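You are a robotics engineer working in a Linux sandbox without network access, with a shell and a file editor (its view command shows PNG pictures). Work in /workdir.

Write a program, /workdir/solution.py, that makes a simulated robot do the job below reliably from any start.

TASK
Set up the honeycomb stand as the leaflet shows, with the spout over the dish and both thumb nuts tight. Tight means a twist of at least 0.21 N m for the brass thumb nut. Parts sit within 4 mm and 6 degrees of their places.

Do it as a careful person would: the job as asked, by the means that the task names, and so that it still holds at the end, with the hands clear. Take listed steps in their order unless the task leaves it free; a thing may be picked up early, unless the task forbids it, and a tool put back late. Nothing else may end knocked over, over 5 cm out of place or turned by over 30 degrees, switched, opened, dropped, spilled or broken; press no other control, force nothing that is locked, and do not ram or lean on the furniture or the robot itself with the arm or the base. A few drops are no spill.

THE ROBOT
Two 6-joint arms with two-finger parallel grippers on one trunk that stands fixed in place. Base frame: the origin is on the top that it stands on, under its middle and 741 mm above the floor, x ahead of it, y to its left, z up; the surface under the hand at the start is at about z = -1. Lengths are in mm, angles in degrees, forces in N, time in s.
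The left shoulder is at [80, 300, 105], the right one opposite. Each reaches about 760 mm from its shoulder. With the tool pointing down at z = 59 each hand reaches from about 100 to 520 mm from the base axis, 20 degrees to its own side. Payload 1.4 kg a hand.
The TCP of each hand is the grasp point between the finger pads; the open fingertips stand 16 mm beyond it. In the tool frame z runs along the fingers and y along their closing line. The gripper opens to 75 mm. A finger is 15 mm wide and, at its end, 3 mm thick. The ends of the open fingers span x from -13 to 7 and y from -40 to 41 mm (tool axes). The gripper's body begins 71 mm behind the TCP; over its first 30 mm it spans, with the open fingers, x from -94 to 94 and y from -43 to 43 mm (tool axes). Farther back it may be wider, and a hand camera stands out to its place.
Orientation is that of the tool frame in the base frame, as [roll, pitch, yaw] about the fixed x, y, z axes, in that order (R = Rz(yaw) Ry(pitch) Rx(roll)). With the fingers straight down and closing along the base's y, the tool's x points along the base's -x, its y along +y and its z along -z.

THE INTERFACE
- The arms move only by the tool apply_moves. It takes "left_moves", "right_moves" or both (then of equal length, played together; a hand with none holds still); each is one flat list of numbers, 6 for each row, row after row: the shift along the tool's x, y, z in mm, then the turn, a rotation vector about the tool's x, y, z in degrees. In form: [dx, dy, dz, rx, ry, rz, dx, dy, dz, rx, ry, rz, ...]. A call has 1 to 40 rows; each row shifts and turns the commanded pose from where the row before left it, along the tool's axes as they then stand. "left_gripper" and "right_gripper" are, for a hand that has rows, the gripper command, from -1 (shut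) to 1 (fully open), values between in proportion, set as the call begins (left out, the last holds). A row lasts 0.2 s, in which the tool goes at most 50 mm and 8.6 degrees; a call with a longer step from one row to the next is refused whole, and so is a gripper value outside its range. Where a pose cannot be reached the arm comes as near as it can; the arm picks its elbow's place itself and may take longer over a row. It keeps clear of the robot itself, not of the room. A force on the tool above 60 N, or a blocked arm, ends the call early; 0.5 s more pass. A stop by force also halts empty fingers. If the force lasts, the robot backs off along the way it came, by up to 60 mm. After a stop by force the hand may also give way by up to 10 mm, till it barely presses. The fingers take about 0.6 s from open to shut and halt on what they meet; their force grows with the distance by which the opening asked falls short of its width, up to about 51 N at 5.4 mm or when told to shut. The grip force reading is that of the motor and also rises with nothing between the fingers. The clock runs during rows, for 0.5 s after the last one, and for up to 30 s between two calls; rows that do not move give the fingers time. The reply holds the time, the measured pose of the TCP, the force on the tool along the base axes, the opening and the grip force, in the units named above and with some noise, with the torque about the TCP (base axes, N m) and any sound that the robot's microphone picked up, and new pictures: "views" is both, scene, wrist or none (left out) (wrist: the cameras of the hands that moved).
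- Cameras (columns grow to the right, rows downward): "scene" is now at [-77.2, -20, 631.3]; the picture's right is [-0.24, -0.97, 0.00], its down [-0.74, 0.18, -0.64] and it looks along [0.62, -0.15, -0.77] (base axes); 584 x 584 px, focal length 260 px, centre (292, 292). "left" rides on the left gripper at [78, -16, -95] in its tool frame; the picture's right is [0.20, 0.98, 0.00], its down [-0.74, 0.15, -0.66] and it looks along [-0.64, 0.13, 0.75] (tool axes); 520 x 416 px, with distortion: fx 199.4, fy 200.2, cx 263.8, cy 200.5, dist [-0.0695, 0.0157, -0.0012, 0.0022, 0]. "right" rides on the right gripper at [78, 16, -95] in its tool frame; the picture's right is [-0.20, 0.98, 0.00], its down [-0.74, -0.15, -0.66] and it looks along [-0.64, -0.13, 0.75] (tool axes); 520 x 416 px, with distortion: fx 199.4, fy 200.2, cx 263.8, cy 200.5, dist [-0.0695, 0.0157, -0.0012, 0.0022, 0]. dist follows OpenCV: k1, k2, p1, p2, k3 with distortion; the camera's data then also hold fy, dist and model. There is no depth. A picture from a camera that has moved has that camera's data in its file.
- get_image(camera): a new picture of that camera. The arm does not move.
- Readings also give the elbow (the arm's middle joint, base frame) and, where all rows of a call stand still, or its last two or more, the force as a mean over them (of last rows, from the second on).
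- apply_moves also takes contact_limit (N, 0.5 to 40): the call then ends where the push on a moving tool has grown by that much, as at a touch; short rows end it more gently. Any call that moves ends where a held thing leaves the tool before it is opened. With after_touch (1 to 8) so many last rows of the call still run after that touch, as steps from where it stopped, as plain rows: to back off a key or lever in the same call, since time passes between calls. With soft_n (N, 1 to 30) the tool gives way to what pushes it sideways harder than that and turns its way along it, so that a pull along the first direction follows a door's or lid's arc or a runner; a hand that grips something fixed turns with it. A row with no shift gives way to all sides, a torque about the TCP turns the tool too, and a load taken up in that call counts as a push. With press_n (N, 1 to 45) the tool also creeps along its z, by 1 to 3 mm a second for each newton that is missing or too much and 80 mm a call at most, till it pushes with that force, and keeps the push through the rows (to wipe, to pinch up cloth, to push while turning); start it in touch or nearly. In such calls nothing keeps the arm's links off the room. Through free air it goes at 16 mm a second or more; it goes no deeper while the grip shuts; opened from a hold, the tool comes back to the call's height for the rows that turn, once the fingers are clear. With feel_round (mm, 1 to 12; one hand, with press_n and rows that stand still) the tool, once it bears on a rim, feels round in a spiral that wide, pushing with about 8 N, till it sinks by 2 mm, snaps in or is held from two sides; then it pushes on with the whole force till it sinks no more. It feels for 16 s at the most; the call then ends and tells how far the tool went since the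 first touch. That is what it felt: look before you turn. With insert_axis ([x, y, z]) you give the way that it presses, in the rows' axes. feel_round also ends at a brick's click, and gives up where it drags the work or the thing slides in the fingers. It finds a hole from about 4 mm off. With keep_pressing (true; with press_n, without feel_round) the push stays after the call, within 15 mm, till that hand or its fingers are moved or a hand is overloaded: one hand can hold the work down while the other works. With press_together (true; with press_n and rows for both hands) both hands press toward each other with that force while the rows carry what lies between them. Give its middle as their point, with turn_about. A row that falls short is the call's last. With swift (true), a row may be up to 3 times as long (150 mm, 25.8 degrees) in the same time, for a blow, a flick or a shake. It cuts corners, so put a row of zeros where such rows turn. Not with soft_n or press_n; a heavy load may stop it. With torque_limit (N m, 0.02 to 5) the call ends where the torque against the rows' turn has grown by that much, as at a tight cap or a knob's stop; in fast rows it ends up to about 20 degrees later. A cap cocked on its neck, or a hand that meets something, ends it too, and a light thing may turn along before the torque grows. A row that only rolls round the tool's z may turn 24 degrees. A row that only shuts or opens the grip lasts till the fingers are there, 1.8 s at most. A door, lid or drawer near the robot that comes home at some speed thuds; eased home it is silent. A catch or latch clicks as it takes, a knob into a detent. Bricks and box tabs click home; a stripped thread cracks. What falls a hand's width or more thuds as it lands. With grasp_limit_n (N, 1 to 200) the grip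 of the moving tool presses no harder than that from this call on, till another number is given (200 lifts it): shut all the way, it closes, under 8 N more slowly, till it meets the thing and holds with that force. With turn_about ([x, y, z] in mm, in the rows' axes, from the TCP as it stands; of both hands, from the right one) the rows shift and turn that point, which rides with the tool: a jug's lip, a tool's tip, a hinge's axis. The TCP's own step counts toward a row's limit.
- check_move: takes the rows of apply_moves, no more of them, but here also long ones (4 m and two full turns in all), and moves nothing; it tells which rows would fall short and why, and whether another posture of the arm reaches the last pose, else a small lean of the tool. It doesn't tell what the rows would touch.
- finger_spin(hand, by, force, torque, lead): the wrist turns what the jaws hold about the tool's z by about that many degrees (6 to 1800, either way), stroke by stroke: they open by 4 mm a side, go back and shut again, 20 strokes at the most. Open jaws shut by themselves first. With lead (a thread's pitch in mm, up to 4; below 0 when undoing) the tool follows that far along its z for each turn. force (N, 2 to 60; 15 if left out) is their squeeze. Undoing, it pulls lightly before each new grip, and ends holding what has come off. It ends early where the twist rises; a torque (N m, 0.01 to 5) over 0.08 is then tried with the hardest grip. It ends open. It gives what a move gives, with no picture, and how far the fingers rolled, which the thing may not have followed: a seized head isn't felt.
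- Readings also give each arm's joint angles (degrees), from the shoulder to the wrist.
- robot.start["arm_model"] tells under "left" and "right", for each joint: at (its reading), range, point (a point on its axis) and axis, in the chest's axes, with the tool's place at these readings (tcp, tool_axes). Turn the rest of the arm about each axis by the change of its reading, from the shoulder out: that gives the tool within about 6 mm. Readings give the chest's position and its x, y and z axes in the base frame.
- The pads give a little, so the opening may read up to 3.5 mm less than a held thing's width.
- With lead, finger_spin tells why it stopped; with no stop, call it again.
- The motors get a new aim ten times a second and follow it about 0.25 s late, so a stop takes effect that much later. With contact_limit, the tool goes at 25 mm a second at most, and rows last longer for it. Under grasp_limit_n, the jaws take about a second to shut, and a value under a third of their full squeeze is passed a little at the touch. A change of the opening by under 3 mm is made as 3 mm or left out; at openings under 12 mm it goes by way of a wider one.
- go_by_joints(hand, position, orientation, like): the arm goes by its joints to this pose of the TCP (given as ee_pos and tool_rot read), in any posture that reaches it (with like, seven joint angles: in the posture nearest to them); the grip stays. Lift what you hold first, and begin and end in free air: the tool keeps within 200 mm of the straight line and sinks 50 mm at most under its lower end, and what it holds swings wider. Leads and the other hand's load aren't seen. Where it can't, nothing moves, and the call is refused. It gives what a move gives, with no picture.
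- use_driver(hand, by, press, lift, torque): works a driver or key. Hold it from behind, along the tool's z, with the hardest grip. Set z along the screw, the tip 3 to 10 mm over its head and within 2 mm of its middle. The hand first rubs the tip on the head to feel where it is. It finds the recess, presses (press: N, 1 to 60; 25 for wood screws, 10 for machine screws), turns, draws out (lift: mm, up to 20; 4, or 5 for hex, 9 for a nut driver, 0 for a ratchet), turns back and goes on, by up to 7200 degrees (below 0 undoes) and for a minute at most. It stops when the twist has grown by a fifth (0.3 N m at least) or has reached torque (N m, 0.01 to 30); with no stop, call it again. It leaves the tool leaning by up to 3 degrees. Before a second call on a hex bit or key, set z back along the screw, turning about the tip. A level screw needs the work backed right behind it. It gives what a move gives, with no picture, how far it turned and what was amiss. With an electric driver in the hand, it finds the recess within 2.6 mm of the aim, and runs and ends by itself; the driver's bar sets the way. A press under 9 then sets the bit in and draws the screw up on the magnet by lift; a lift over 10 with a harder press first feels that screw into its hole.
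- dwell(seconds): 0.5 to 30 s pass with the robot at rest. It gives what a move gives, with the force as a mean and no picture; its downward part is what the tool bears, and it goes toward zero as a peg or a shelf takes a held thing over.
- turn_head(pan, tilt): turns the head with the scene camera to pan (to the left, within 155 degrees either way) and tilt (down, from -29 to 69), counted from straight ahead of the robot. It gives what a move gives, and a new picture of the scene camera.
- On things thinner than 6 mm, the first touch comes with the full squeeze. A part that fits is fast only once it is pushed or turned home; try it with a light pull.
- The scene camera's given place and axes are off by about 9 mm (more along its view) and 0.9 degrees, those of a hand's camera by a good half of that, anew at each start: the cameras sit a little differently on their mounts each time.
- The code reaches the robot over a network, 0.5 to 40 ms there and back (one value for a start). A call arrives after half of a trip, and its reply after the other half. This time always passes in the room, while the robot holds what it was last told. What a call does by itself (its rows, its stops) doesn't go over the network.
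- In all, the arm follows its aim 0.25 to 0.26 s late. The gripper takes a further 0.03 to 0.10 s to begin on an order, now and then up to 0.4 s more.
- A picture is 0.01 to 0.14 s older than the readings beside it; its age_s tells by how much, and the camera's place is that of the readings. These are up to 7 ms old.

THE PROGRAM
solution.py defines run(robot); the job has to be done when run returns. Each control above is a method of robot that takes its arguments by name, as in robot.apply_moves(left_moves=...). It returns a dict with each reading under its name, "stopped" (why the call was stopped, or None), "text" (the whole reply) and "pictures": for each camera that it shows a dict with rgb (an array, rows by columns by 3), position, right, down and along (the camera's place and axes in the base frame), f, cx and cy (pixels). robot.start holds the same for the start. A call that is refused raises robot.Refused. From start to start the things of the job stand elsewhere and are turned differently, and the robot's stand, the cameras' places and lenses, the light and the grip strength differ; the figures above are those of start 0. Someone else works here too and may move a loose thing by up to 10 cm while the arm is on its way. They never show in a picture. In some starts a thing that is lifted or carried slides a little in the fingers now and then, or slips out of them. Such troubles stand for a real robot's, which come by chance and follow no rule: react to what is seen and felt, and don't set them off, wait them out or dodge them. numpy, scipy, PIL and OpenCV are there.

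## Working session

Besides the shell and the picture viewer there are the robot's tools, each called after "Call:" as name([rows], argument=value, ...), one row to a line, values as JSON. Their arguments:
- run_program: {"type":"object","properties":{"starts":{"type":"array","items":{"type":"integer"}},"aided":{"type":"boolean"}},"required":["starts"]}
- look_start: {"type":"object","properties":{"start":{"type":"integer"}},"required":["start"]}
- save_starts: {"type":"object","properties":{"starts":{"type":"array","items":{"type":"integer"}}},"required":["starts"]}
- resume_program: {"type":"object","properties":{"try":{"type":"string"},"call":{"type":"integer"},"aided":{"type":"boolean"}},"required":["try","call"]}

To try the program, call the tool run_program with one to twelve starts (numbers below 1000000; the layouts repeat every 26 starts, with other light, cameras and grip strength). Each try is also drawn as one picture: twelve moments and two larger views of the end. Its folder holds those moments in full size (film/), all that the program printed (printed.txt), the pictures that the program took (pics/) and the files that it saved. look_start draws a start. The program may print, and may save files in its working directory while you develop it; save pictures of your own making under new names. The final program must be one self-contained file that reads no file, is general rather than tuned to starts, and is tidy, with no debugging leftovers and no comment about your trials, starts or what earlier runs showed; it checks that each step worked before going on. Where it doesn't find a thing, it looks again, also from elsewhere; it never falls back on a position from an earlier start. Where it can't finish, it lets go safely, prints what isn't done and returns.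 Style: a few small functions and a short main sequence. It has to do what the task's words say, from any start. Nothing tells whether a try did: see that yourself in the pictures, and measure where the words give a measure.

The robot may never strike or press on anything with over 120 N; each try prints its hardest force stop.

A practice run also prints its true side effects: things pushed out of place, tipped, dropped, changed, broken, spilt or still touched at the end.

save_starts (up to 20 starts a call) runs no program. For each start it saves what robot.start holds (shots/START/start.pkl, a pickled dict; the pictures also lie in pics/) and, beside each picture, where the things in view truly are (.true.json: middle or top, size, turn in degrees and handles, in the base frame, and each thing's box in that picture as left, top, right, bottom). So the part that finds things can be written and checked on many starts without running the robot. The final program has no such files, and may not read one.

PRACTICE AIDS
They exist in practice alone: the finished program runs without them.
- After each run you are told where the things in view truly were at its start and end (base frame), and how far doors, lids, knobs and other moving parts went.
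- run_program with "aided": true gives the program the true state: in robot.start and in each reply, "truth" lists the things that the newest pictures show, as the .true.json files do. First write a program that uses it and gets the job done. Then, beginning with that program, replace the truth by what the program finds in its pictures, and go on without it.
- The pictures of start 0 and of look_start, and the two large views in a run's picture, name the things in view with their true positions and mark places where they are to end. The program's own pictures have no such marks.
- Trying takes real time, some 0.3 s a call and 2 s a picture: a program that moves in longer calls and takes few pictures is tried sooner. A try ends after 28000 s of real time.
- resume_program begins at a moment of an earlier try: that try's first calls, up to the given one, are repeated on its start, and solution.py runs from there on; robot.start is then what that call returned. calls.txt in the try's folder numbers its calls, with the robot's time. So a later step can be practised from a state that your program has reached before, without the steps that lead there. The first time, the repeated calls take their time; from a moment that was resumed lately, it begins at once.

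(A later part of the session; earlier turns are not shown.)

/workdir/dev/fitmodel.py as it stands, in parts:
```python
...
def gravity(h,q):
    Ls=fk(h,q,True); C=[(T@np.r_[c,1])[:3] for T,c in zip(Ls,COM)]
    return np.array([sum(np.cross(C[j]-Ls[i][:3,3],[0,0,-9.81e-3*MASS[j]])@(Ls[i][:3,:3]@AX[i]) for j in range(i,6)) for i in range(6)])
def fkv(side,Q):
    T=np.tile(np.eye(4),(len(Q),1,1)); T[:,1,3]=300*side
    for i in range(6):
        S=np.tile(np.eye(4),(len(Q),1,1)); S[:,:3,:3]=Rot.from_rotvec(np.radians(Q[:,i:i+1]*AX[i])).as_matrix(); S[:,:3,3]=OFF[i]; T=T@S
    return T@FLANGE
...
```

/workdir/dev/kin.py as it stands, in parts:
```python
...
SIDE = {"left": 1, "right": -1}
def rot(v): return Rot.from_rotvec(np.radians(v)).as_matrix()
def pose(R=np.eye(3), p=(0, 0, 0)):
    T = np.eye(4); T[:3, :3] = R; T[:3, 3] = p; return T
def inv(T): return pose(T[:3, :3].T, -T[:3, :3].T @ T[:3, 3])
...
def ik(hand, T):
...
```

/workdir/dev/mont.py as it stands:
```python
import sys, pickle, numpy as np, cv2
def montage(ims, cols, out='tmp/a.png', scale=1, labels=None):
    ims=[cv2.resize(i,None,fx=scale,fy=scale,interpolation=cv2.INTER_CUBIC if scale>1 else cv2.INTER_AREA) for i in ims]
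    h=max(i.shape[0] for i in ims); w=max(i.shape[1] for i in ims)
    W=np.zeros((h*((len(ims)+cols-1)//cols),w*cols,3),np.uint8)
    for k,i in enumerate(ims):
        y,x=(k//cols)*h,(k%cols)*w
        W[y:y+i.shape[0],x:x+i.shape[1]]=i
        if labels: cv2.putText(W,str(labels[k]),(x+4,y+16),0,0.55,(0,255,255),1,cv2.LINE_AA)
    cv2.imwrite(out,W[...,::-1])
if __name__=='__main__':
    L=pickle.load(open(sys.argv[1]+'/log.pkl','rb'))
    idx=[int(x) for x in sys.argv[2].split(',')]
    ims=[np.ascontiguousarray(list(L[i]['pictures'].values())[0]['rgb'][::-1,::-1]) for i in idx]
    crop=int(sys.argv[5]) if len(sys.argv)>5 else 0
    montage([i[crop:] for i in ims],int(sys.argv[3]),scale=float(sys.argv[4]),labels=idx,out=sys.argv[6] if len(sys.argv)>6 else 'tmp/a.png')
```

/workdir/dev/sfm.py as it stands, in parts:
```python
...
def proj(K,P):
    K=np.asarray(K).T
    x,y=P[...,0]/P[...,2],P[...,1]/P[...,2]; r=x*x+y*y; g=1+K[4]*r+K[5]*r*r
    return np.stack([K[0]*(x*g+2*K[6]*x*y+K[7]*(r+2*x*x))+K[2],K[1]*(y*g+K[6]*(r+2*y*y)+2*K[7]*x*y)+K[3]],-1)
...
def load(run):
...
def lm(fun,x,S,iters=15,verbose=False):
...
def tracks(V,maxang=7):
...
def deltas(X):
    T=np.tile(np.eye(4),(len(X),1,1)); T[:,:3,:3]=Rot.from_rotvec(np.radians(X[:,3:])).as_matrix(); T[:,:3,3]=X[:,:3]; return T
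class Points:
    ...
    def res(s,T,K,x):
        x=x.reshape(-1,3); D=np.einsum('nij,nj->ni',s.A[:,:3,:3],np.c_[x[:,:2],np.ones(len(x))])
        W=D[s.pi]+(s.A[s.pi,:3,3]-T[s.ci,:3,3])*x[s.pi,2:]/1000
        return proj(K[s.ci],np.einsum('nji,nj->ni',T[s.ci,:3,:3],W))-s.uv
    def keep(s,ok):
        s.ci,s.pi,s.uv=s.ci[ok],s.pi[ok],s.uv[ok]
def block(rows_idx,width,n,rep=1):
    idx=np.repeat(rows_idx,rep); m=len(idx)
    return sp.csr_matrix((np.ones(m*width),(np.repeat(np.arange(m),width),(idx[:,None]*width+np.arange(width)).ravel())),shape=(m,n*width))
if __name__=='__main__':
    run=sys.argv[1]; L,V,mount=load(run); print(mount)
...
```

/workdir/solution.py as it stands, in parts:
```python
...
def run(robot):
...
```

Call:
run_program(starts=[9], aided=true)

```text
start 9: the program ran to its end; ended at 283 s after 173 calls; force stops 0; side effects: none; picture: runs/006_start9/film.png
truly, at the start (base frame, mm): honeycomb stand base middle [368.0, 36.0, 17.0], turned -97.0 degrees; grooved post middle [182.0, 78.0, 104.0], turned 56.0 degrees; grooved post middle [408.0, 451.0, 104.0], turned -83.0 degrees; honey dish middle [142.0, -21.0, 17.0], turned 176.0 degrees; honey gutter middle [462.0, -250.0, 11.0], turned 86.0 degrees; honeycomb frame middle [513.0, 302.0, 56.0], turned -96.0 degrees; top bar middle [185.0, -251.0, 6.0], turned 98.0 degrees; brass thumb nut middle [377.0, -198.0, 8.0], turned 130.0 degrees; brass thumb nut middle [232.0, 134.0, 8.0], turned -122.0 degrees; post holder middle [353.0, 330.0, 14.0], turned 83.0 degrees; comb holder middle [513.0, 302.0, 11.0], turned -96.0 degrees; honeycomb stand leaflet middle [659.0, 1.0, 132.0], turned -97.0 degrees
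truly, at the end (base frame, mm): honeycomb stand base middle [368.0, 36.0, 17.0], turned -97.0 degrees; grooved post middle [182.0, 78.0, 104.0], turned 56.0 degrees; grooved post middle [408.0, 451.0, 104.0], turned -83.0 degrees; honey dish middle [142.0, -21.0, 17.0], turned 176.0 degrees; honey gutter middle [462.0, -250.0, 11.0], turned 86.0 degrees; honeycomb frame middle [513.0, 302.0, 56.0], turned -96.0 degrees; top bar middle [185.0, -251.0, 6.0], turned 98.0 degrees; brass thumb nut middle [377.0, -198.0, 8.0], turned 130.0 degrees; brass thumb nut middle [232.0, 134.0, 8.0], turned -122.0 degrees; honeycomb stand leaflet middle [659.0, 1.0, 132.0], turned -97.0 degrees; egg pan leaflet middle [869.0, -75.0, 132.0], turned 83.0 degrees
```

```bash
cd /workdir; grep -v "^left\|^right" runs/006_start9/out.txt; python3 -c "
import pickle
L=pickle.load(open('runs/006_start9/log.pkl','rb')); print([(i,r.get('tag')) for i,r in enumerate(L)])"; python3 dev/mont.py runs/006_start9 1,2,3,4,7,8,9,10,11,12,13,14 4 0.95 100
```

```text
no path
no path
[(0, None), (1, 'posttop'), (2, 'posttop'), (3, 'posttop'), (4, 'postfoot'), (5, 'posttop'), (6, 'posttop'), (7, 'posttop'), (8, 'posttop'), (9, 'postfoot'), (10, 'postfoot'), (11, 'frame'), (12, 'frame'), (13, 'frame'), (14, 'slot'), (15, 'slot'), (16, 'slot'), (17, 'slot'), (18, 'slot'), (19, 'ring'), (20, 'ring'), (21, 'dish'), (22, 'dish'), (23, 'bar'), (24, 'bar'), (25, 'bar'), (26, 'nut'), (27, 'nut'), (28, 'gutter'), (29, 'gutter'), (30, 'gutter'), (31, 'gutter'), (32, 'gutter'), (33, 'hand'), (34, 'hand'), (35, 'hand'), (36, 'hand'), (37, 'hand'), (38, 'hand'), (39, 'hand'), (40, 'arm'), (41, 'pole'), (42, 'arm'), (43, 'own'), (44, 'own'), (45, 'own'), (46, 'own'), (47, 'own'), (48, None)]
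```

View /workdir/tmp/a.png

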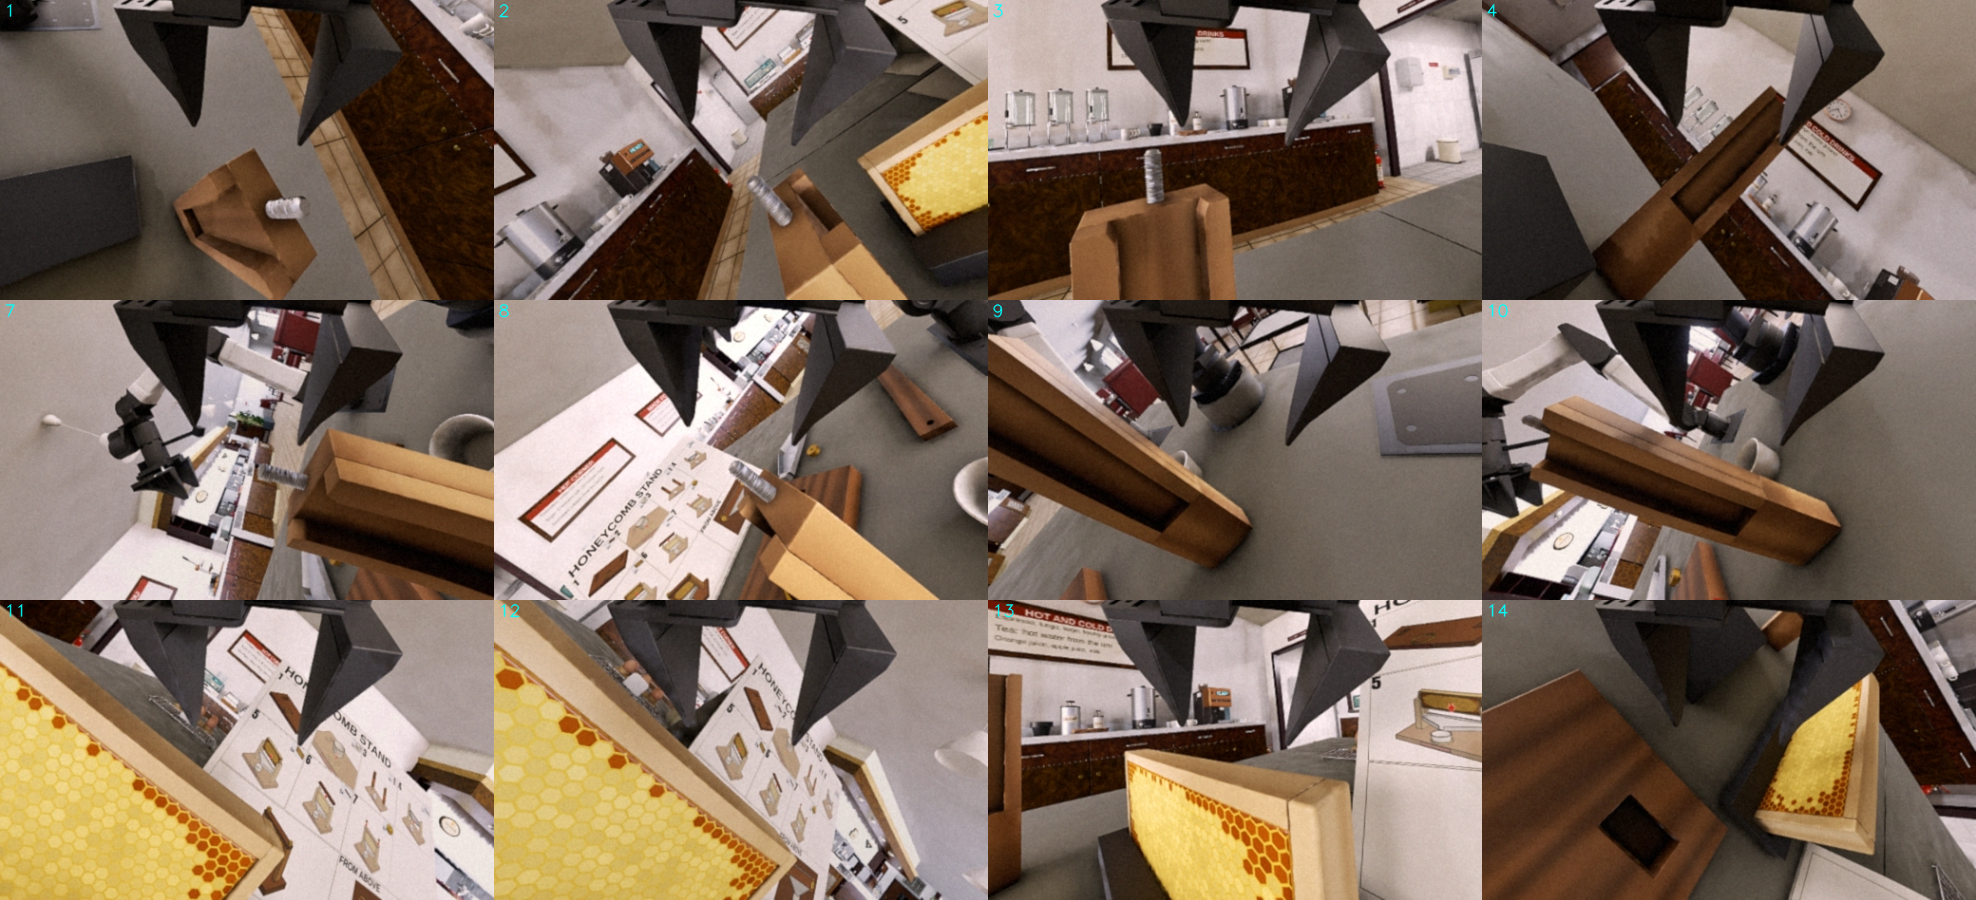

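```bash
cd /workdir; export OMP_NUM_THREADS=1; python3 dev/mont.py runs/006_start9 16,19,21,22,23,24,26,28,29,30,31,32 4 0.95 130; python3 dev/mont.py runs/006_start9 33,35,37,40,41,42 3 1.25 60 tmp/b.png
```

```text
(no output)
```

View /workdir/tmp/a.png

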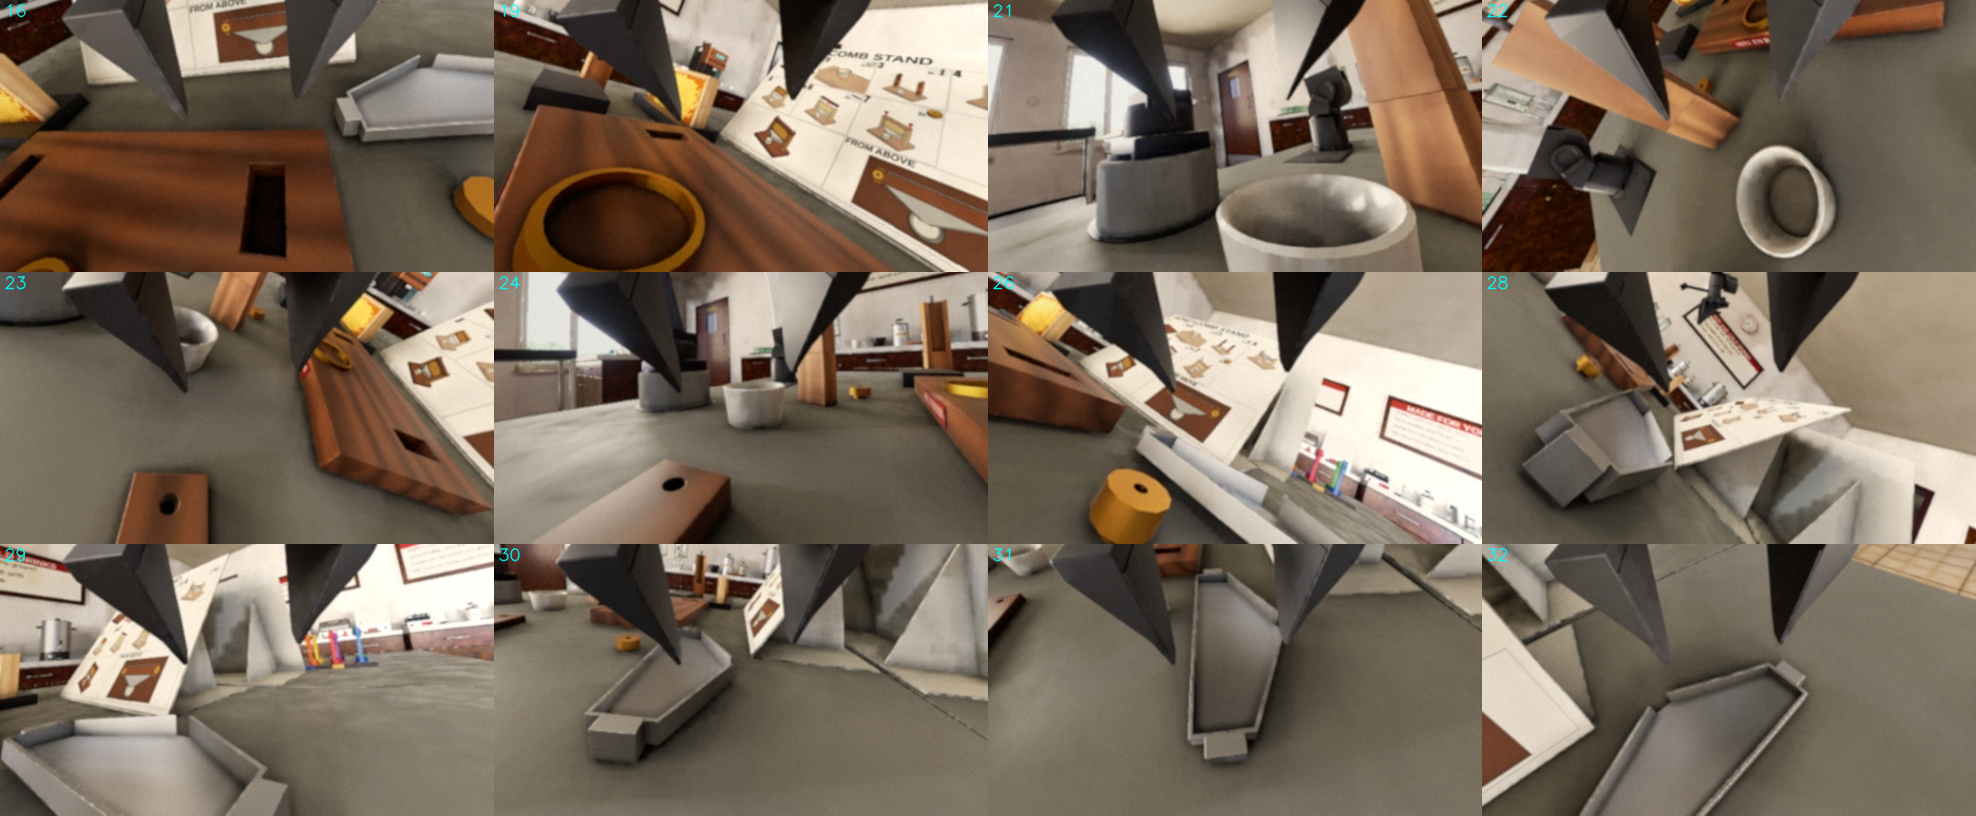

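View /workdir/tmp/b.png

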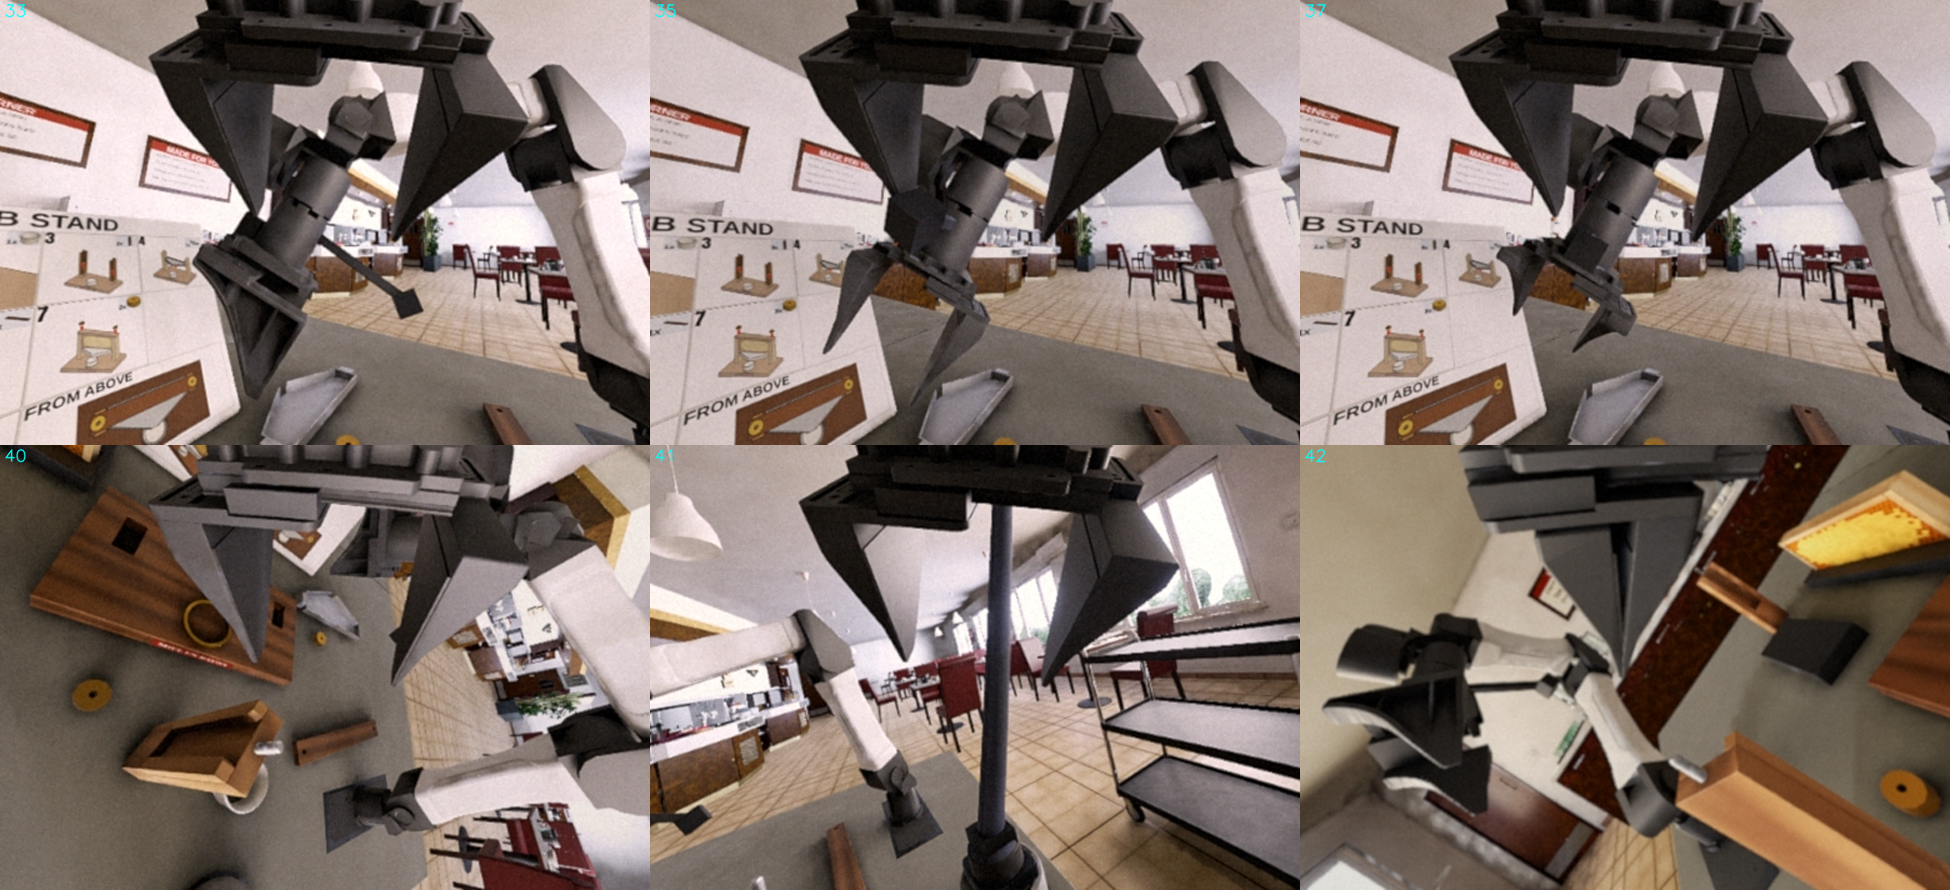

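```bash
cd /workdir; export OMP_NUM_THREADS=1; cat > dev/measure.py <<'E'
from fitmodel import *
import os
from scipy.ndimage import map_coordinates
MOUNT={'left':pose(Rot.from_euler('xyz',[-41.05,0,78.3],True).as_matrix(),[76.7,-15.1,-95.2]),'right':pose(Rot.from_euler('xyz',[-41.05,0,101.7],True).as_matrix(),[76.4,16.35,-94.5])}
G0=dict(bh=28,mx=112,my=25,mw=23,ml=47,ry=-35,ro=33,ri=30,
  ph=190,ch=183,gw=26,gx=1,fz=65,sx=-5,sr=3, lw=24,lx=94,ly=21,wh=16,wy=0,spx=8,wt=2.5,
  nr=13.8,nh=3, dr=30,di=27,db=26, hx=112,hr=4,hx2=112,hr2=4, rail=10,railx=10)
def seg(a,b,n): t=np.linspace(.12,.88,n)[:,None]; a,b=np.array(a,float),np.array(b,float); return np.c_[a+(b-a)*t,np.tile((b-a)/np.linalg.norm(b-a),(n,1))]
def poly(P,n,close=True): return np.vstack([seg(P[i],P[(i+1)%len(P)],n) for i in range(len(P)-(not close))])
def rect(x0,x1,y0,y1,z,n): return poly([(x0,y0,z),(x1,y0,z),(x1,y1,z),(x0,y1,z)],n)
def circ(x,y,z,r,n): a=np.arange(n)*2*np.pi/n; return np.c_[x+r*np.cos(a),y+r*np.sin(a),np.full(n,z),-np.sin(a),np.cos(a),0*a]
def sil(x,y,z0,z1,r0,r1,C,n):
    a=np.arctan2(C[1]-y,C[0]-x); b=np.arccos(min(1,r1/np.hypot(C[1]-y,C[0]-x)))
    return np.vstack([seg((x+r0*np.cos(t),y+r0*np.sin(t),z0),(x+r1*np.cos(t),y+r1*np.sin(t),z1),n) for t in(a+b,a-b)])
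def bx(x0,x1,y0,y1,z0,z1): return (pose(p=((x0+x1)/2,(y0+y1)/2,(z0+z1)/2)),np.abs([x1-x0,y1-y0,z1-z0])/2)
def wall(a,b,t,h):
    a,b=np.array(a,float),np.array(b,float); d=b-a; R=rot([0,0,np.degrees(np.arctan2(d[1],d[0]))])
    return (pose(R,np.r_[(a+b)/2,h/2]+R[:,1]*t/2),np.array([np.linalg.norm(d),t,h])/2)
def geom(name,g,C):
    g=type('G',(),g)
    if name=='base':
        E=[rect(-150,150,-79,79,g.bh,20)]+[rect(s*g.mx-g.mw/2,s*g.mx+g.mw/2,g.my-g.ml/2,g.my+g.ml/2,g.bh,5) for s in(1,-1)]+[circ(0,g.ry,34,g.ro,24)]+[seg((a*150,b*79,0),(a*150,b*79,g.bh),3) for a in(1,-1) for b in(1,-1)]
        B=[bx(-150,150,-79,79,0,g.bh)]
    if name=='post':
        E=[rect(-11,g.gx,-23,23,g.ph,4),sil(g.sx,0,g.ph,209,g.sr,g.sr,C,4),seg((11,-g.gw/2,g.fz),(11,g.gw/2,g.fz),4)]
        B=[bx(-11,g.gx,-23,23,0,g.ph),bx(-11,11,-23,23,0,g.fz)]
        for s in(1,-1):
            E+=[seg((-11,s*23,0),(-11,s*23,g.ph),14),seg((11,s*23,0),(11,s*23,g.ch),14),seg((11,s*g.gw/2,g.fz),(11,s*g.gw/2,g.ch),10),poly([(g.gx,s*23,g.ch),(11,s*23,g.ch),(11,s*g.gw/2,g.ch),(g.gx,s*g.gw/2,g.ch)],3,False)]
            B+=[bx(-11,11,s*23,s*g.gw/2,0,g.ch)]
    if name=='gutter':
        O=[(g.spx,-43),(g.lx,g.wy),(g.lx,43),(-g.lx,43),(-g.lx,g.wy),(-g.spx,-43)]
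        B=[wall(a,b,g.wt,g.wh) for a,b in zip(O,O[1:])]; E=[]
        for T,h in B: E+=[seg((T@[-h[0],s*h[1],h[2],1])[:3],(T@[h[0],s*h[1],h[2],1])[:3],8) for s in(1,-1)]
        for s in(1,-1):
            E+=[rect(s*g.lx,s*106,g.ly-g.lw/2,g.ly+g.lw/2,22,4)]+[seg((s*106,g.ly+k*g.lw/2,0),(s*106,g.ly+k*g.lw/2,22),3) for k in(1,-1)]+[seg((s*g.spx,-43,0),(s*g.spx,-43,g.wh),3)]; B+=[bx(s*g.lx,s*106,g.ly-g.lw/2,g.ly+g.lw/2,0,22)]
    if name=='nut': E=[circ(0,0,16,g.nr,24),circ(0,0,16,g.nh,10),sil(0,0,0,16,g.nr,g.nr,C,3)]; B=[bx(-10,10,-10,10,0,16)]
    if name=='dish': E=[circ(0,0,34,g.dr,30),circ(0,0,34,g.di,30),sil(0,0,0,34,g.db,g.dr,C,6)]; B=[bx(-19,19,-19,19,0,34)]
    if name=='bar': E=[rect(-127,127,-18,18,12,12),circ(g.hx,0,12,g.hr,10),circ(-g.hx2,0,12,g.hr2,10)]; B=[bx(-127,127,-18,18,0,12)]
    if name=='frame':
        E=[rect(-106,106,-12,12,100,10)]+[seg((a*106,b*12,20),(a*106,b*12,100),8) for a in(1,-1) for b in(1,-1)]+[poly([(g.railx-106,s*12,20),(g.railx-106,s*12,100-g.rail),(106-g.railx,s*12,100-g.rail),(106-g.railx,s*12,20)],8,False) for s in(1,-1)]; B=[bx(-106,106,-12,12,0,100)]
    return np.vstack(E),B
def hidden(P,C,B):
    out=np.zeros(len(P),bool)
    for T,h in B:
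        p=(P-T[:3,3])@T[:3,:3]; d=(C-T[:3,3])@T[:3,:3]-p+1e-9; a,b=(-(h-.2)-p)/d,((h-.2)-p)/d
        lo,hi=np.minimum(a,b).max(1),np.maximum(a,b).min(1); out|=(hi>np.maximum(lo,0))&(lo<1)
    return out
OBJ=[('base',368,36,0,-97),('post',182,78,0,56),('post',408,451,0,-83),('dish',142,-21,0,0),('gutter',462,-250,0,86),('frame',513,302,6,-96),('bar',185,-251,0,98),('nut',377,-198,0,0),('nut',232,134,0,0)]
def gmask(h):
    m=np.zeros((416,520),np.uint8); P=np.array([(318,150),(340,150),(460,270),(400,375),(350,416),(205,416),(100,325),(120,260),(205,170),(225,180),(232,295),(340,300)])
    if h=='left': P[:,0]=528-P[:,0]
    cv2.fillPoly(m,[P],1); return cv2.dilate(m,np.ones((21,21),np.uint8))
if __name__=='__main__':
    if not os.path.exists('tmp/merged.pkl'):
        V=[v for run in('004_start9','005_start9','006_start9') for v in load('runs/'+run)[1] if v['cam']!='scene' and v['i'] and v['r']['tag'] not in('own','shut','leaf','back','') and (v['r']['tag']!='hand' or (run[2]=='6' and v['i']==33)) and not v.update(run=run[2])]
        P=Points(V,tracks(V))
        for v in V: del v['d']
        pickle.dump((V,P.__dict__),open('tmp/merged.pkl','wb'))
    V,Pd=pickle.load(open('tmp/merged.pkl','rb')); P=Points.__new__(Points); P.__dict__=Pd
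    n=len(V); hand=np.array([v['cam']=='right' for v in V],int); M=np.array([MOUNT['left'],MOUNT['right']])
    Q=np.array([ik(v['cam'],v['T']@inv(MOUNT[v['cam']])) for v in V]); Gq=np.array([gravity('left',q) for q in Q]); K=np.array([v['K']-[0,0,.5,.5,0,0,0,0] for v in V])
    sg=np.r_[np.tile([1.2,.8,.8,2,2,2,3,3,3,.4,.4,.4],2),np.full(6,1),np.tile([.12,.05,.05,.06,.12,.15],n)]; m=len(sg)
    def cams(x):
        A=x[:24].reshape(2,12)[hand]
        return fkv(1-2*hand,Q+A[:,:6]+x[24:30]*Gq+x[30:m].reshape(-1,6))@M[hand]@deltas(A[:,6:])
    x=np.r_[np.zeros(m),P.x.ravel()]; x[:30]=[1.49,-.23,-.66,1.15,.37,-.38,2.4,1.9,-5,-.1,-.05,-.3, 1.19,.14,-1.13,-2.75,2.07,-1.68,-1.7,3.9,3.6,.35,.2,.1, 0,.06,.1,.2,1,.5]
    x0=x.copy()
    xp=lm(lambda p,ww:(lambda e:(e.ravel(),np.repeat(1/np.sqrt(25+(e**2).sum(1)),2)) if ww else e.ravel())(P.res(cams(x0),K,p)),P.x.ravel(),block(P.pi,3,len(P.x),2),10)
    e=np.linalg.norm(P.res(cams(x),K,xp),axis=1); P.x=xp.reshape(-1,3); P.keep(e<3.5); P.keep(np.bincount(P.pi)[P.pi]>=3); u,P.pi=np.unique(P.pi,return_inverse=True); P.A,P.x=P.A[u],P.x[u]; print(len(u),len(P.ci))
    O0=np.array([o[1:] for o in OBJ],float); no=O0.size; keys=list(G0); g0=np.array([G0[k] for k in keys],float); m2=m+no+len(keys)
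    x=np.r_[x[:m],np.zeros(no+len(keys)),P.x.ravel()]; sg=np.r_[sg,np.tile([.3,.3,.3,.3],len(OBJ)),np.full(len(keys),3)]
    def world(x):
        O=O0+x[m:m+no].reshape(-1,4); return [pose(rot([0,0,o[3]]),o[:3]) for o in O],dict(zip(keys,g0+x[m+no:m2]))
    masks={h:gmask(h) for h in SIDE}
    for v in V: v['lab']=cv2.GaussianBlur(np.sqrt(v['rgb'].astype(np.float32)),(0,0),0.7)
    for rad in (10,8,5,3,2,2):
        Tc=cams(x); To,g=world(x); obs=[]
        B=[(T@b,h) for T,o in zip(To,OBJ) for b,h in geom(o[0],g,(999,0,0))[1]]
        for i,v in enumerate(V):
            v['draw']=[]
            for k,o in enumerate(OBJ):
                if v['run']=='4' and k==1: continue
                C=(inv(To[k])@Tc[i])[:3,3]
                if np.linalg.norm(C-[0,0,50])>340: continue
                E=geom(o[0],g,C)[0]; A=inv(Tc[i])@To[k]; p=E[:,:3]@A[:3,:3].T+A[:3,3]
                uv=proj(K[i],p); t=proj(K[i],p+E[:,3:]@A[:3,:3].T*.1)-uv; nn=t[:,::-1]*[1,-1]/np.linalg.norm(t,axis=1)[:,None]
                ok=(p[:,2]>20)&(np.abs(p[:,:2]).max(1)<1.7*p[:,2])&(uv>4).all(1)&(uv<[515,411]).all(1)&~hidden(E[:,:3]@To[k][:3,:3].T+To[k][:3,3],Tc[i][:3,3],B)
                ok[ok]=masks[v['cam']][uv[ok,1].astype(int),uv[ok,0].astype(int)]==0
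                if ok.sum()<4: continue
                s=np.arange(-rad-1,rad+1.1,.5); pr=0
                for sh in(-1.5,0,1.5):
                    q=(uv[ok,None]+nn[ok,None]*s[:,None]+sh*(nn[ok,::-1]*[1,-1])[:,None]).astype(np.float32); pr=pr+cv2.remap(v['lab'],q,None,cv2.INTER_CUBIC,borderMode=cv2.BORDER_REPLICATE)/3
                gr=np.linalg.norm(pr[:,2:]-pr[:,:-2],axis=2); s=s[1:-1]
                pk=(gr[:,1:-1]>gr[:,:-2])&(gr[:,1:-1]>=gr[:,2:]); sc=pk*gr[:,1:-1]*np.exp(-s[1:-1]**2/rad**2); j=sc.argmax(1)+1; r=np.arange(len(j))
                a,b,c=gr[r,j-1],gr[r,j],gr[r,j+1]; off=s[j]+.25*(a-c)/(a-2*b+c-1e-9); good=(sc.max(1)>0)&(b>.3)
                obs.append((i,k,C,np.nonzero(ok)[0][good],(uv[ok]+nn[ok]*off[:,None])[good],nn[ok][good]*np.minimum(b[good],1.2)[:,None])); v['draw'].append(uv[ok])
        ci=np.concatenate([[o[0]]*len(o[3]) for o in obs]).astype(int); oi=np.concatenate([[o[1]]*len(o[3]) for o in obs]).astype(int); UV=np.vstack([o[4] for o in obs]); NN=np.vstack([o[5] for o in obs]); cache={}
        def fun(x,ww):
            Tc=cams(x); To,g=world(x); key=x[m+no:m2].tobytes()
            if key not in cache: cache[key]=np.vstack([geom(OBJ[o[1]][0],g,o[2])[0][o[3],:3] for o in obs])
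            To=np.array(To); W=np.einsum('nij,nj->ni',To[oi,:3,:3],cache[key])+To[oi,:3,3]
            d=((proj(K[ci],np.einsum('nji,nj->ni',Tc[ci,:3,:3],W-Tc[ci,:3,3]))-UV)*NN).sum(1)
            e=P.res(Tc,K,x[m2:]); r=np.r_[d,e.ravel(),x[:m2]/sg]; fun.d,fun.e=d,e
            return (r,np.r_[.7/np.sqrt((rad/4)**2+d**2),np.repeat(1/np.sqrt(.3+(e**2).sum(1)),2),np.ones(m2)]) if ww else r
        Z=lambda a,b: sp.csr_matrix((a,b)); I=lambda a,b: sp.csr_matrix(np.ones((a,b)))
        S=sp.vstack([sp.hstack([block(hand[ci],12,2),I(len(ci),6),block(ci,6,n),block(oi,4,len(OBJ)),I(len(ci),len(keys)),Z(len(ci),P.x.size)]),
           sp.hstack([block(hand[P.ci],12,2,2),I(2*len(P.ci),6),block(P.ci,6,n,2),Z(2*len(P.ci),m2-m),block(P.pi,3,len(P.x),2)]),sp.eye(m2,len(x))]).tocsr()
        x=lm(fun,x,S,4); fun(x,0)
        print(rad,len(ci),np.median(np.abs(fun.d)),np.median(np.linalg.norm(fun.e,axis=1)),flush=True)
    print({k:round(float(a),1) for k,a in world(x)[1].items()}); print(x[:30].reshape(5,6)); print(x[m:m+no].reshape(-1,4).T)
    Bk=x[30:m].reshape(-1,6); print(Bk.std(0))
    for v,T in zip(V,cams(x)): v['Tt']=T; del v['lab']
    pickle.dump((V,x[:m2],Q,Gq,Bk),open('tmp/measured.pkl','wb'))
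E
cat > tmp/show.py <<'E'
import sys; sys.path.insert(0,'dev')
from sfm import *
V=pickle.load(open('tmp/measured.pkl','rb'))[0]; ims=[]
for key in sys.argv[1:]:
    v=[v for v in V if f"{v['run']}.{v['i']}"==key][0]; im=cv2.resize(v['rgb'],None,fx=2,fy=2,interpolation=cv2.INTER_CUBIC)
    for uv in v['draw']:
        for p in uv: cv2.circle(im,tuple(((p*2+.5)*16).astype(int)),20,(0,255,255),-1,cv2.LINE_AA,4)
    ims.append(im[:400,200:850])
montage(ims,3,labels=sys.argv[1:])
E
time python3 dev/measure.py; python3 tmp/show.py 6.1 6.3 6.10 6.16 6.20 4.2 6.30 6.23 6.22
```

```text
1910 9587
10 4849 2.9435108382177733 0.307108670371293
8 4835 2.296271484090155 0.2954500762881842
5 4478 1.250780148957848 0.2921425459149965
3 3992 0.7580096418744371 0.2924944211872615
2 3581 0.5769638051917625 0.2934819089012062
2 3624 0.5394707044158611 0.2924158005127962
{'bh': 26.2, 'mx': 115.4, 'my': 27.0, 'mw': 18.8, 'ml': 44.5, 'ry': -38.8, 'ro': 30.6, 'ri': 30.0, 'ph': 188.2, 'ch': 180.3, 'gw': 26.4, 'gx': 3.7, 'fz': 65.7, 'sx': -7.7, 'sr': 3.5, 'lw': 27.6, 'lx': 96.6, 'ly': 23.8, 'wh': 14.5, 'wy': 1.3, 'spx': 12.3, 'wt': 0.1, 'nr': 11.7, 'nh': 0.1, 'dr': 28.2, 'di': 28.1, 'db': 24.0, 'hx': 108.1, 'hr': 9.6, 'hx2': 111.1, 'hr2': 5.7, 'rail': 12.9, 'railx': 9.1}
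[[ 1.15 -0.34  0.44  0.5   0.42 -0.4 ]
 [ 1.99  1.5  -5.29 -0.19 -0.15 -0.24]
 [ 0.92 -0.52 -0.17 -2.67  2.1  -1.71]
 [-1.33  2.27  3.61  0.36  0.12  0.09]
 [ 0.    0.05  0.05  0.21  0.57  1.19]]
[[ 0.46  1.88  0.44  0.44  0.21 -0.64 -0.31 -0.48  0.13]
 [ 1.04  1.89 -0.42  0.32 -0.16  0.33  0.82 -0.91  0.24]
 [ 0.26  0.07 -0.11  0.61 -0.44 -0.66  0.42 -1.07 -0.27]
 [ 0.77  0.57  0.11 -0.03  0.55 -0.39  0.36  0.   -0.  ]]
[0.1  0.04 0.04 0.04 0.12 0.19]
real	1m49.547s
user	2m4.628s
sys	0m1.312s
```

View /workdir/tmp/a.png

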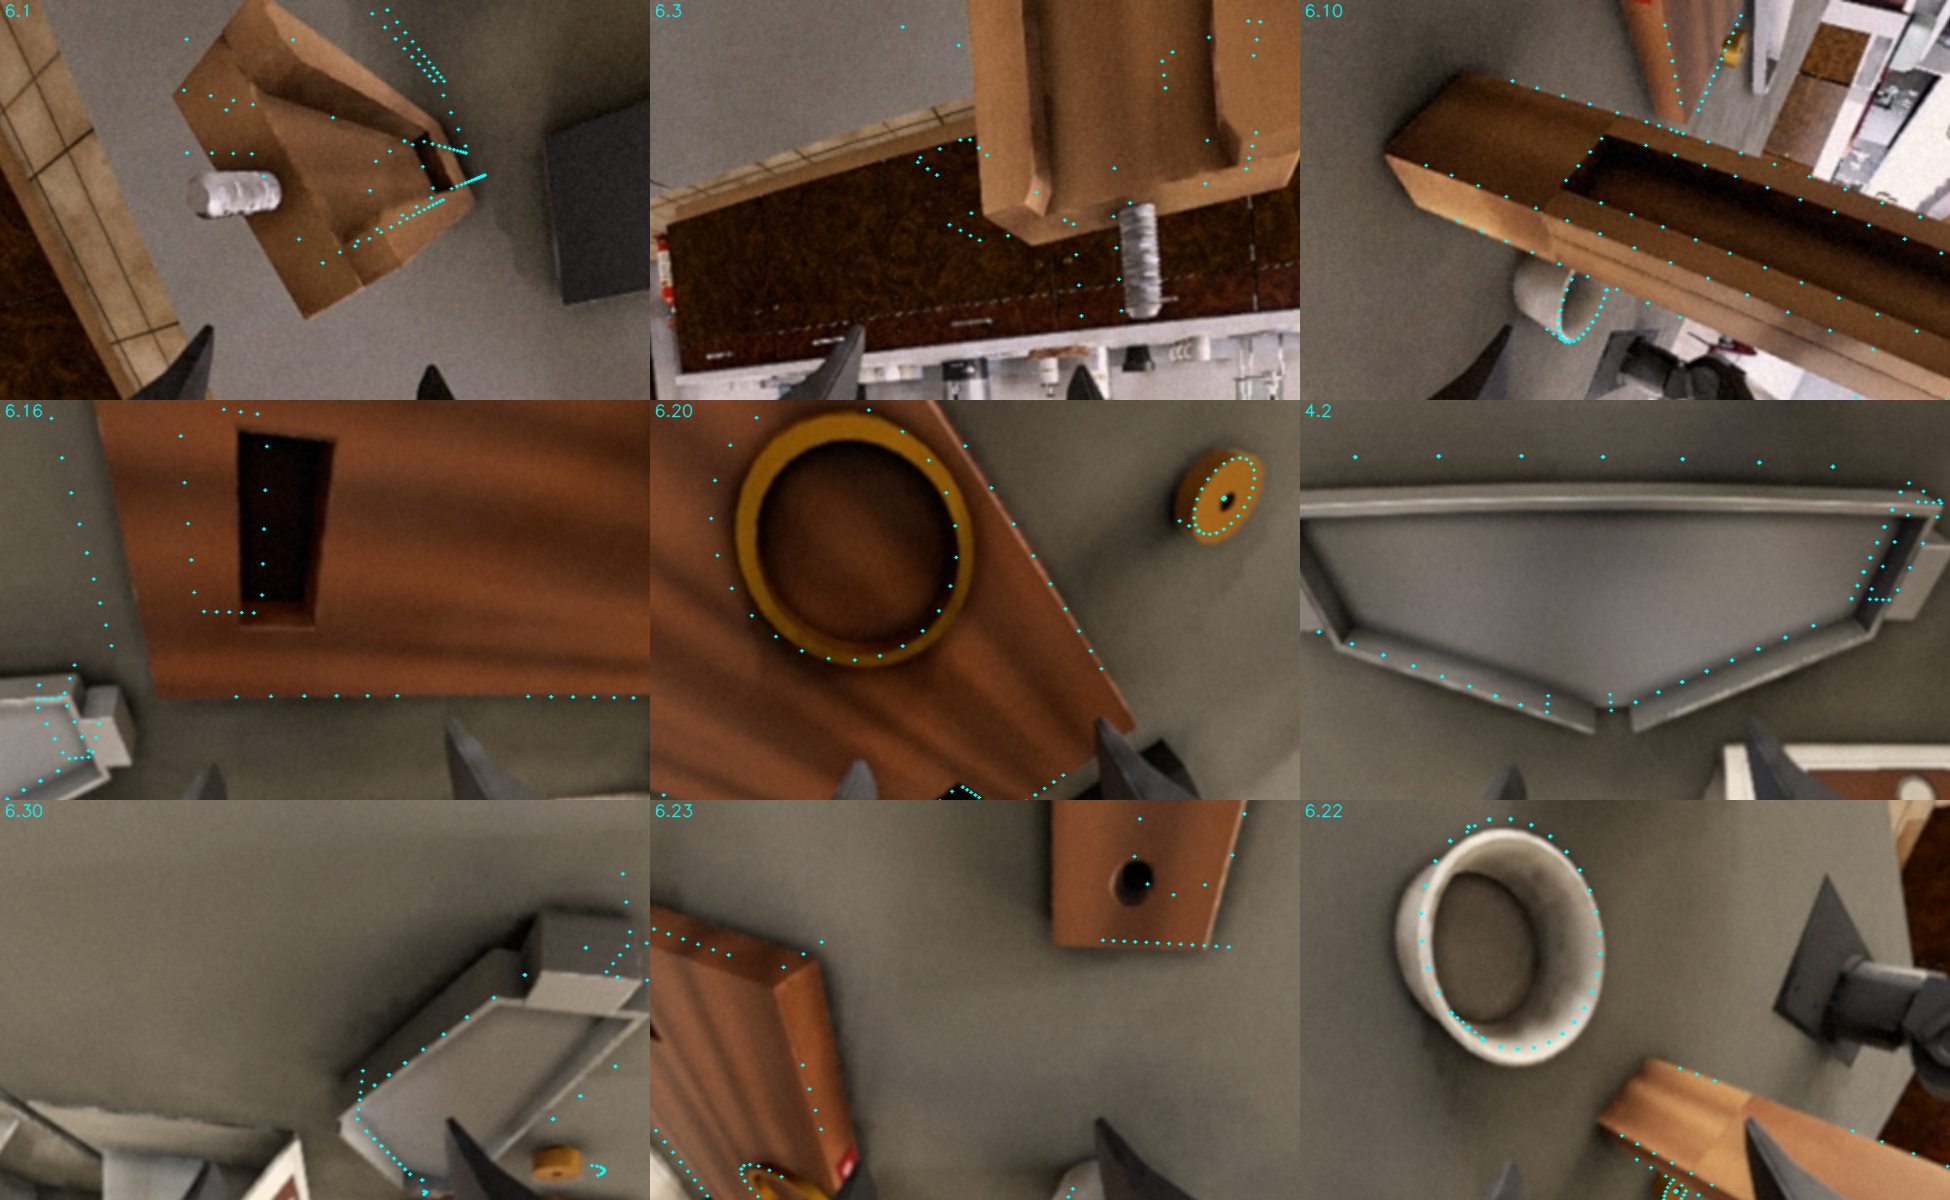

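```bash
cd /workdir; export OMP_NUM_THREADS=1; python3 - <<'E'
s=open('dev/measure.py').read()
s=s.replace("np.full(6,1),np.tile([.12","np.full(6,1),np.tile([15,15,15,.3,.3,.01],2),np.tile([.12")
s=s.replace("return fkv(1-2*hand,Q+A[:,:6]+x[24:30]*Gq+x[30:m]","return deltas(x[30:42].reshape(2,6))[hand]@fkv(1-2*hand,Q+A[:,:6]+x[24:30]*Gq+x[42:m]")
s=s.replace("I(len(ci),6)","I(len(ci),18)").replace("I(2*len(P.ci),6)","I(2*len(P.ci),18)").replace("x[:30].reshape(5,6)","x[:42].reshape(7,6)").replace("Bk=x[30:m]","Bk=x[42:m]")
s=s.replace("    O0=np.array(","    Z0=pose(rot([0,0,-1.6])); P.A=Z0@P.A; x[[0,12]]-=1.6; x[30:32]=8.4,-1.8; x[36:38]=-8.4,-1.6\n    O0=np.array(")
s=s.replace("        Tc=cams(x); To,g=world(x); obs=[]","        sg[m+no:]=0.05 if rad>7 else 2\n        Tc=cams(x); To,g=world(x); obs=[]").replace("(10,8,5,3,2,2)","(10,8,8,6,4,3,2,2)")
open('dev/measure.py','w').write(s)
E
time python3 dev/measure.py; python3 tmp/show.py 6.1 6.3 6.10 6.16 6.20 4.2 6.30 6.23 6.22
```

```text
1910 9587
10 5604 2.7828132591715136 0.29512600111302223
8 5831 1.6278903223239074 0.28553091598647945
8 5952 1.377426895548429 0.28268865246980074
6 5916 0.5729952123557127 0.28166281206486615
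4 6069 0.4539538129845568 0.2821482044329297
3 6043 0.39828437431315017 0.2822422762748872
2 5950 0.33828502471529437 0.28257206007401
2 5927 0.3224219914130439 0.2821554793993676
{'bh': 27.3, 'mx': 110.0, 'my': 28.7, 'mw': 22.1, 'ml': 45.5, 'ry': -37.5, 'ro': 29.8, 'ri': 30.0, 'ph': 189.9, 'ch': 182.4, 'gw': 25.7, 'gx': 3.1, 'fz': 66.3, 'sx': -5.3, 'sr': 2.0, 'lw': 24.8, 'lx': 92.0, 'ly': 20.6, 'wh': 21.3, 'wy': -1.5, 'spx': 10.3, 'wt': -0.1, 'nr': 13.8, 'nh': 2.6, 'dr': 30.3, 'di': 30.3, 'db': 26.1, 'hx': 114.1, 'hr': 3.8, 'hx2': 114.2, 'hr2': 3.6, 'rail': 9.9, 'railx': 7.9}
[[ -0.17   0.32   0.39   0.13   0.28  -0.5 ]
 [  1.91   0.9   -5.87  -0.14  -0.12  -0.21]
 [ -0.43  -0.44  -0.26  -3.09   2.15  -1.63]
 [ -0.93   2.47   4.06   0.37   0.12   0.08]
 [  0.     0.06   0.05   0.36   0.84   0.97]
 [  5.25   0.62  -0.7   -0.08  -1.17  -0.  ]
 [-12.13  -3.31   0.46  -0.13  -0.28  -0.  ]]
[[ 0.17 -0.2   0.04 -0.85  0.37  0.72 -0.25 -0.06  0.07]
 [ 0.01 -0.52  0.23 -0.26  0.41  0.22 -0.27 -0.06  0.25]
 [-0.26  0.07 -0.06  0.35 -0.13 -0.29 -0.06  0.34  0.03]
 [ 0.09 -0.05  0.01  0.04 -0.14 -0.37  0.27 -0.   -0.  ]]
[0.09 0.03 0.03 0.04 0.06 0.07]
real	1m6.050s
user	1m5.024s
sys	0m0.975s
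```

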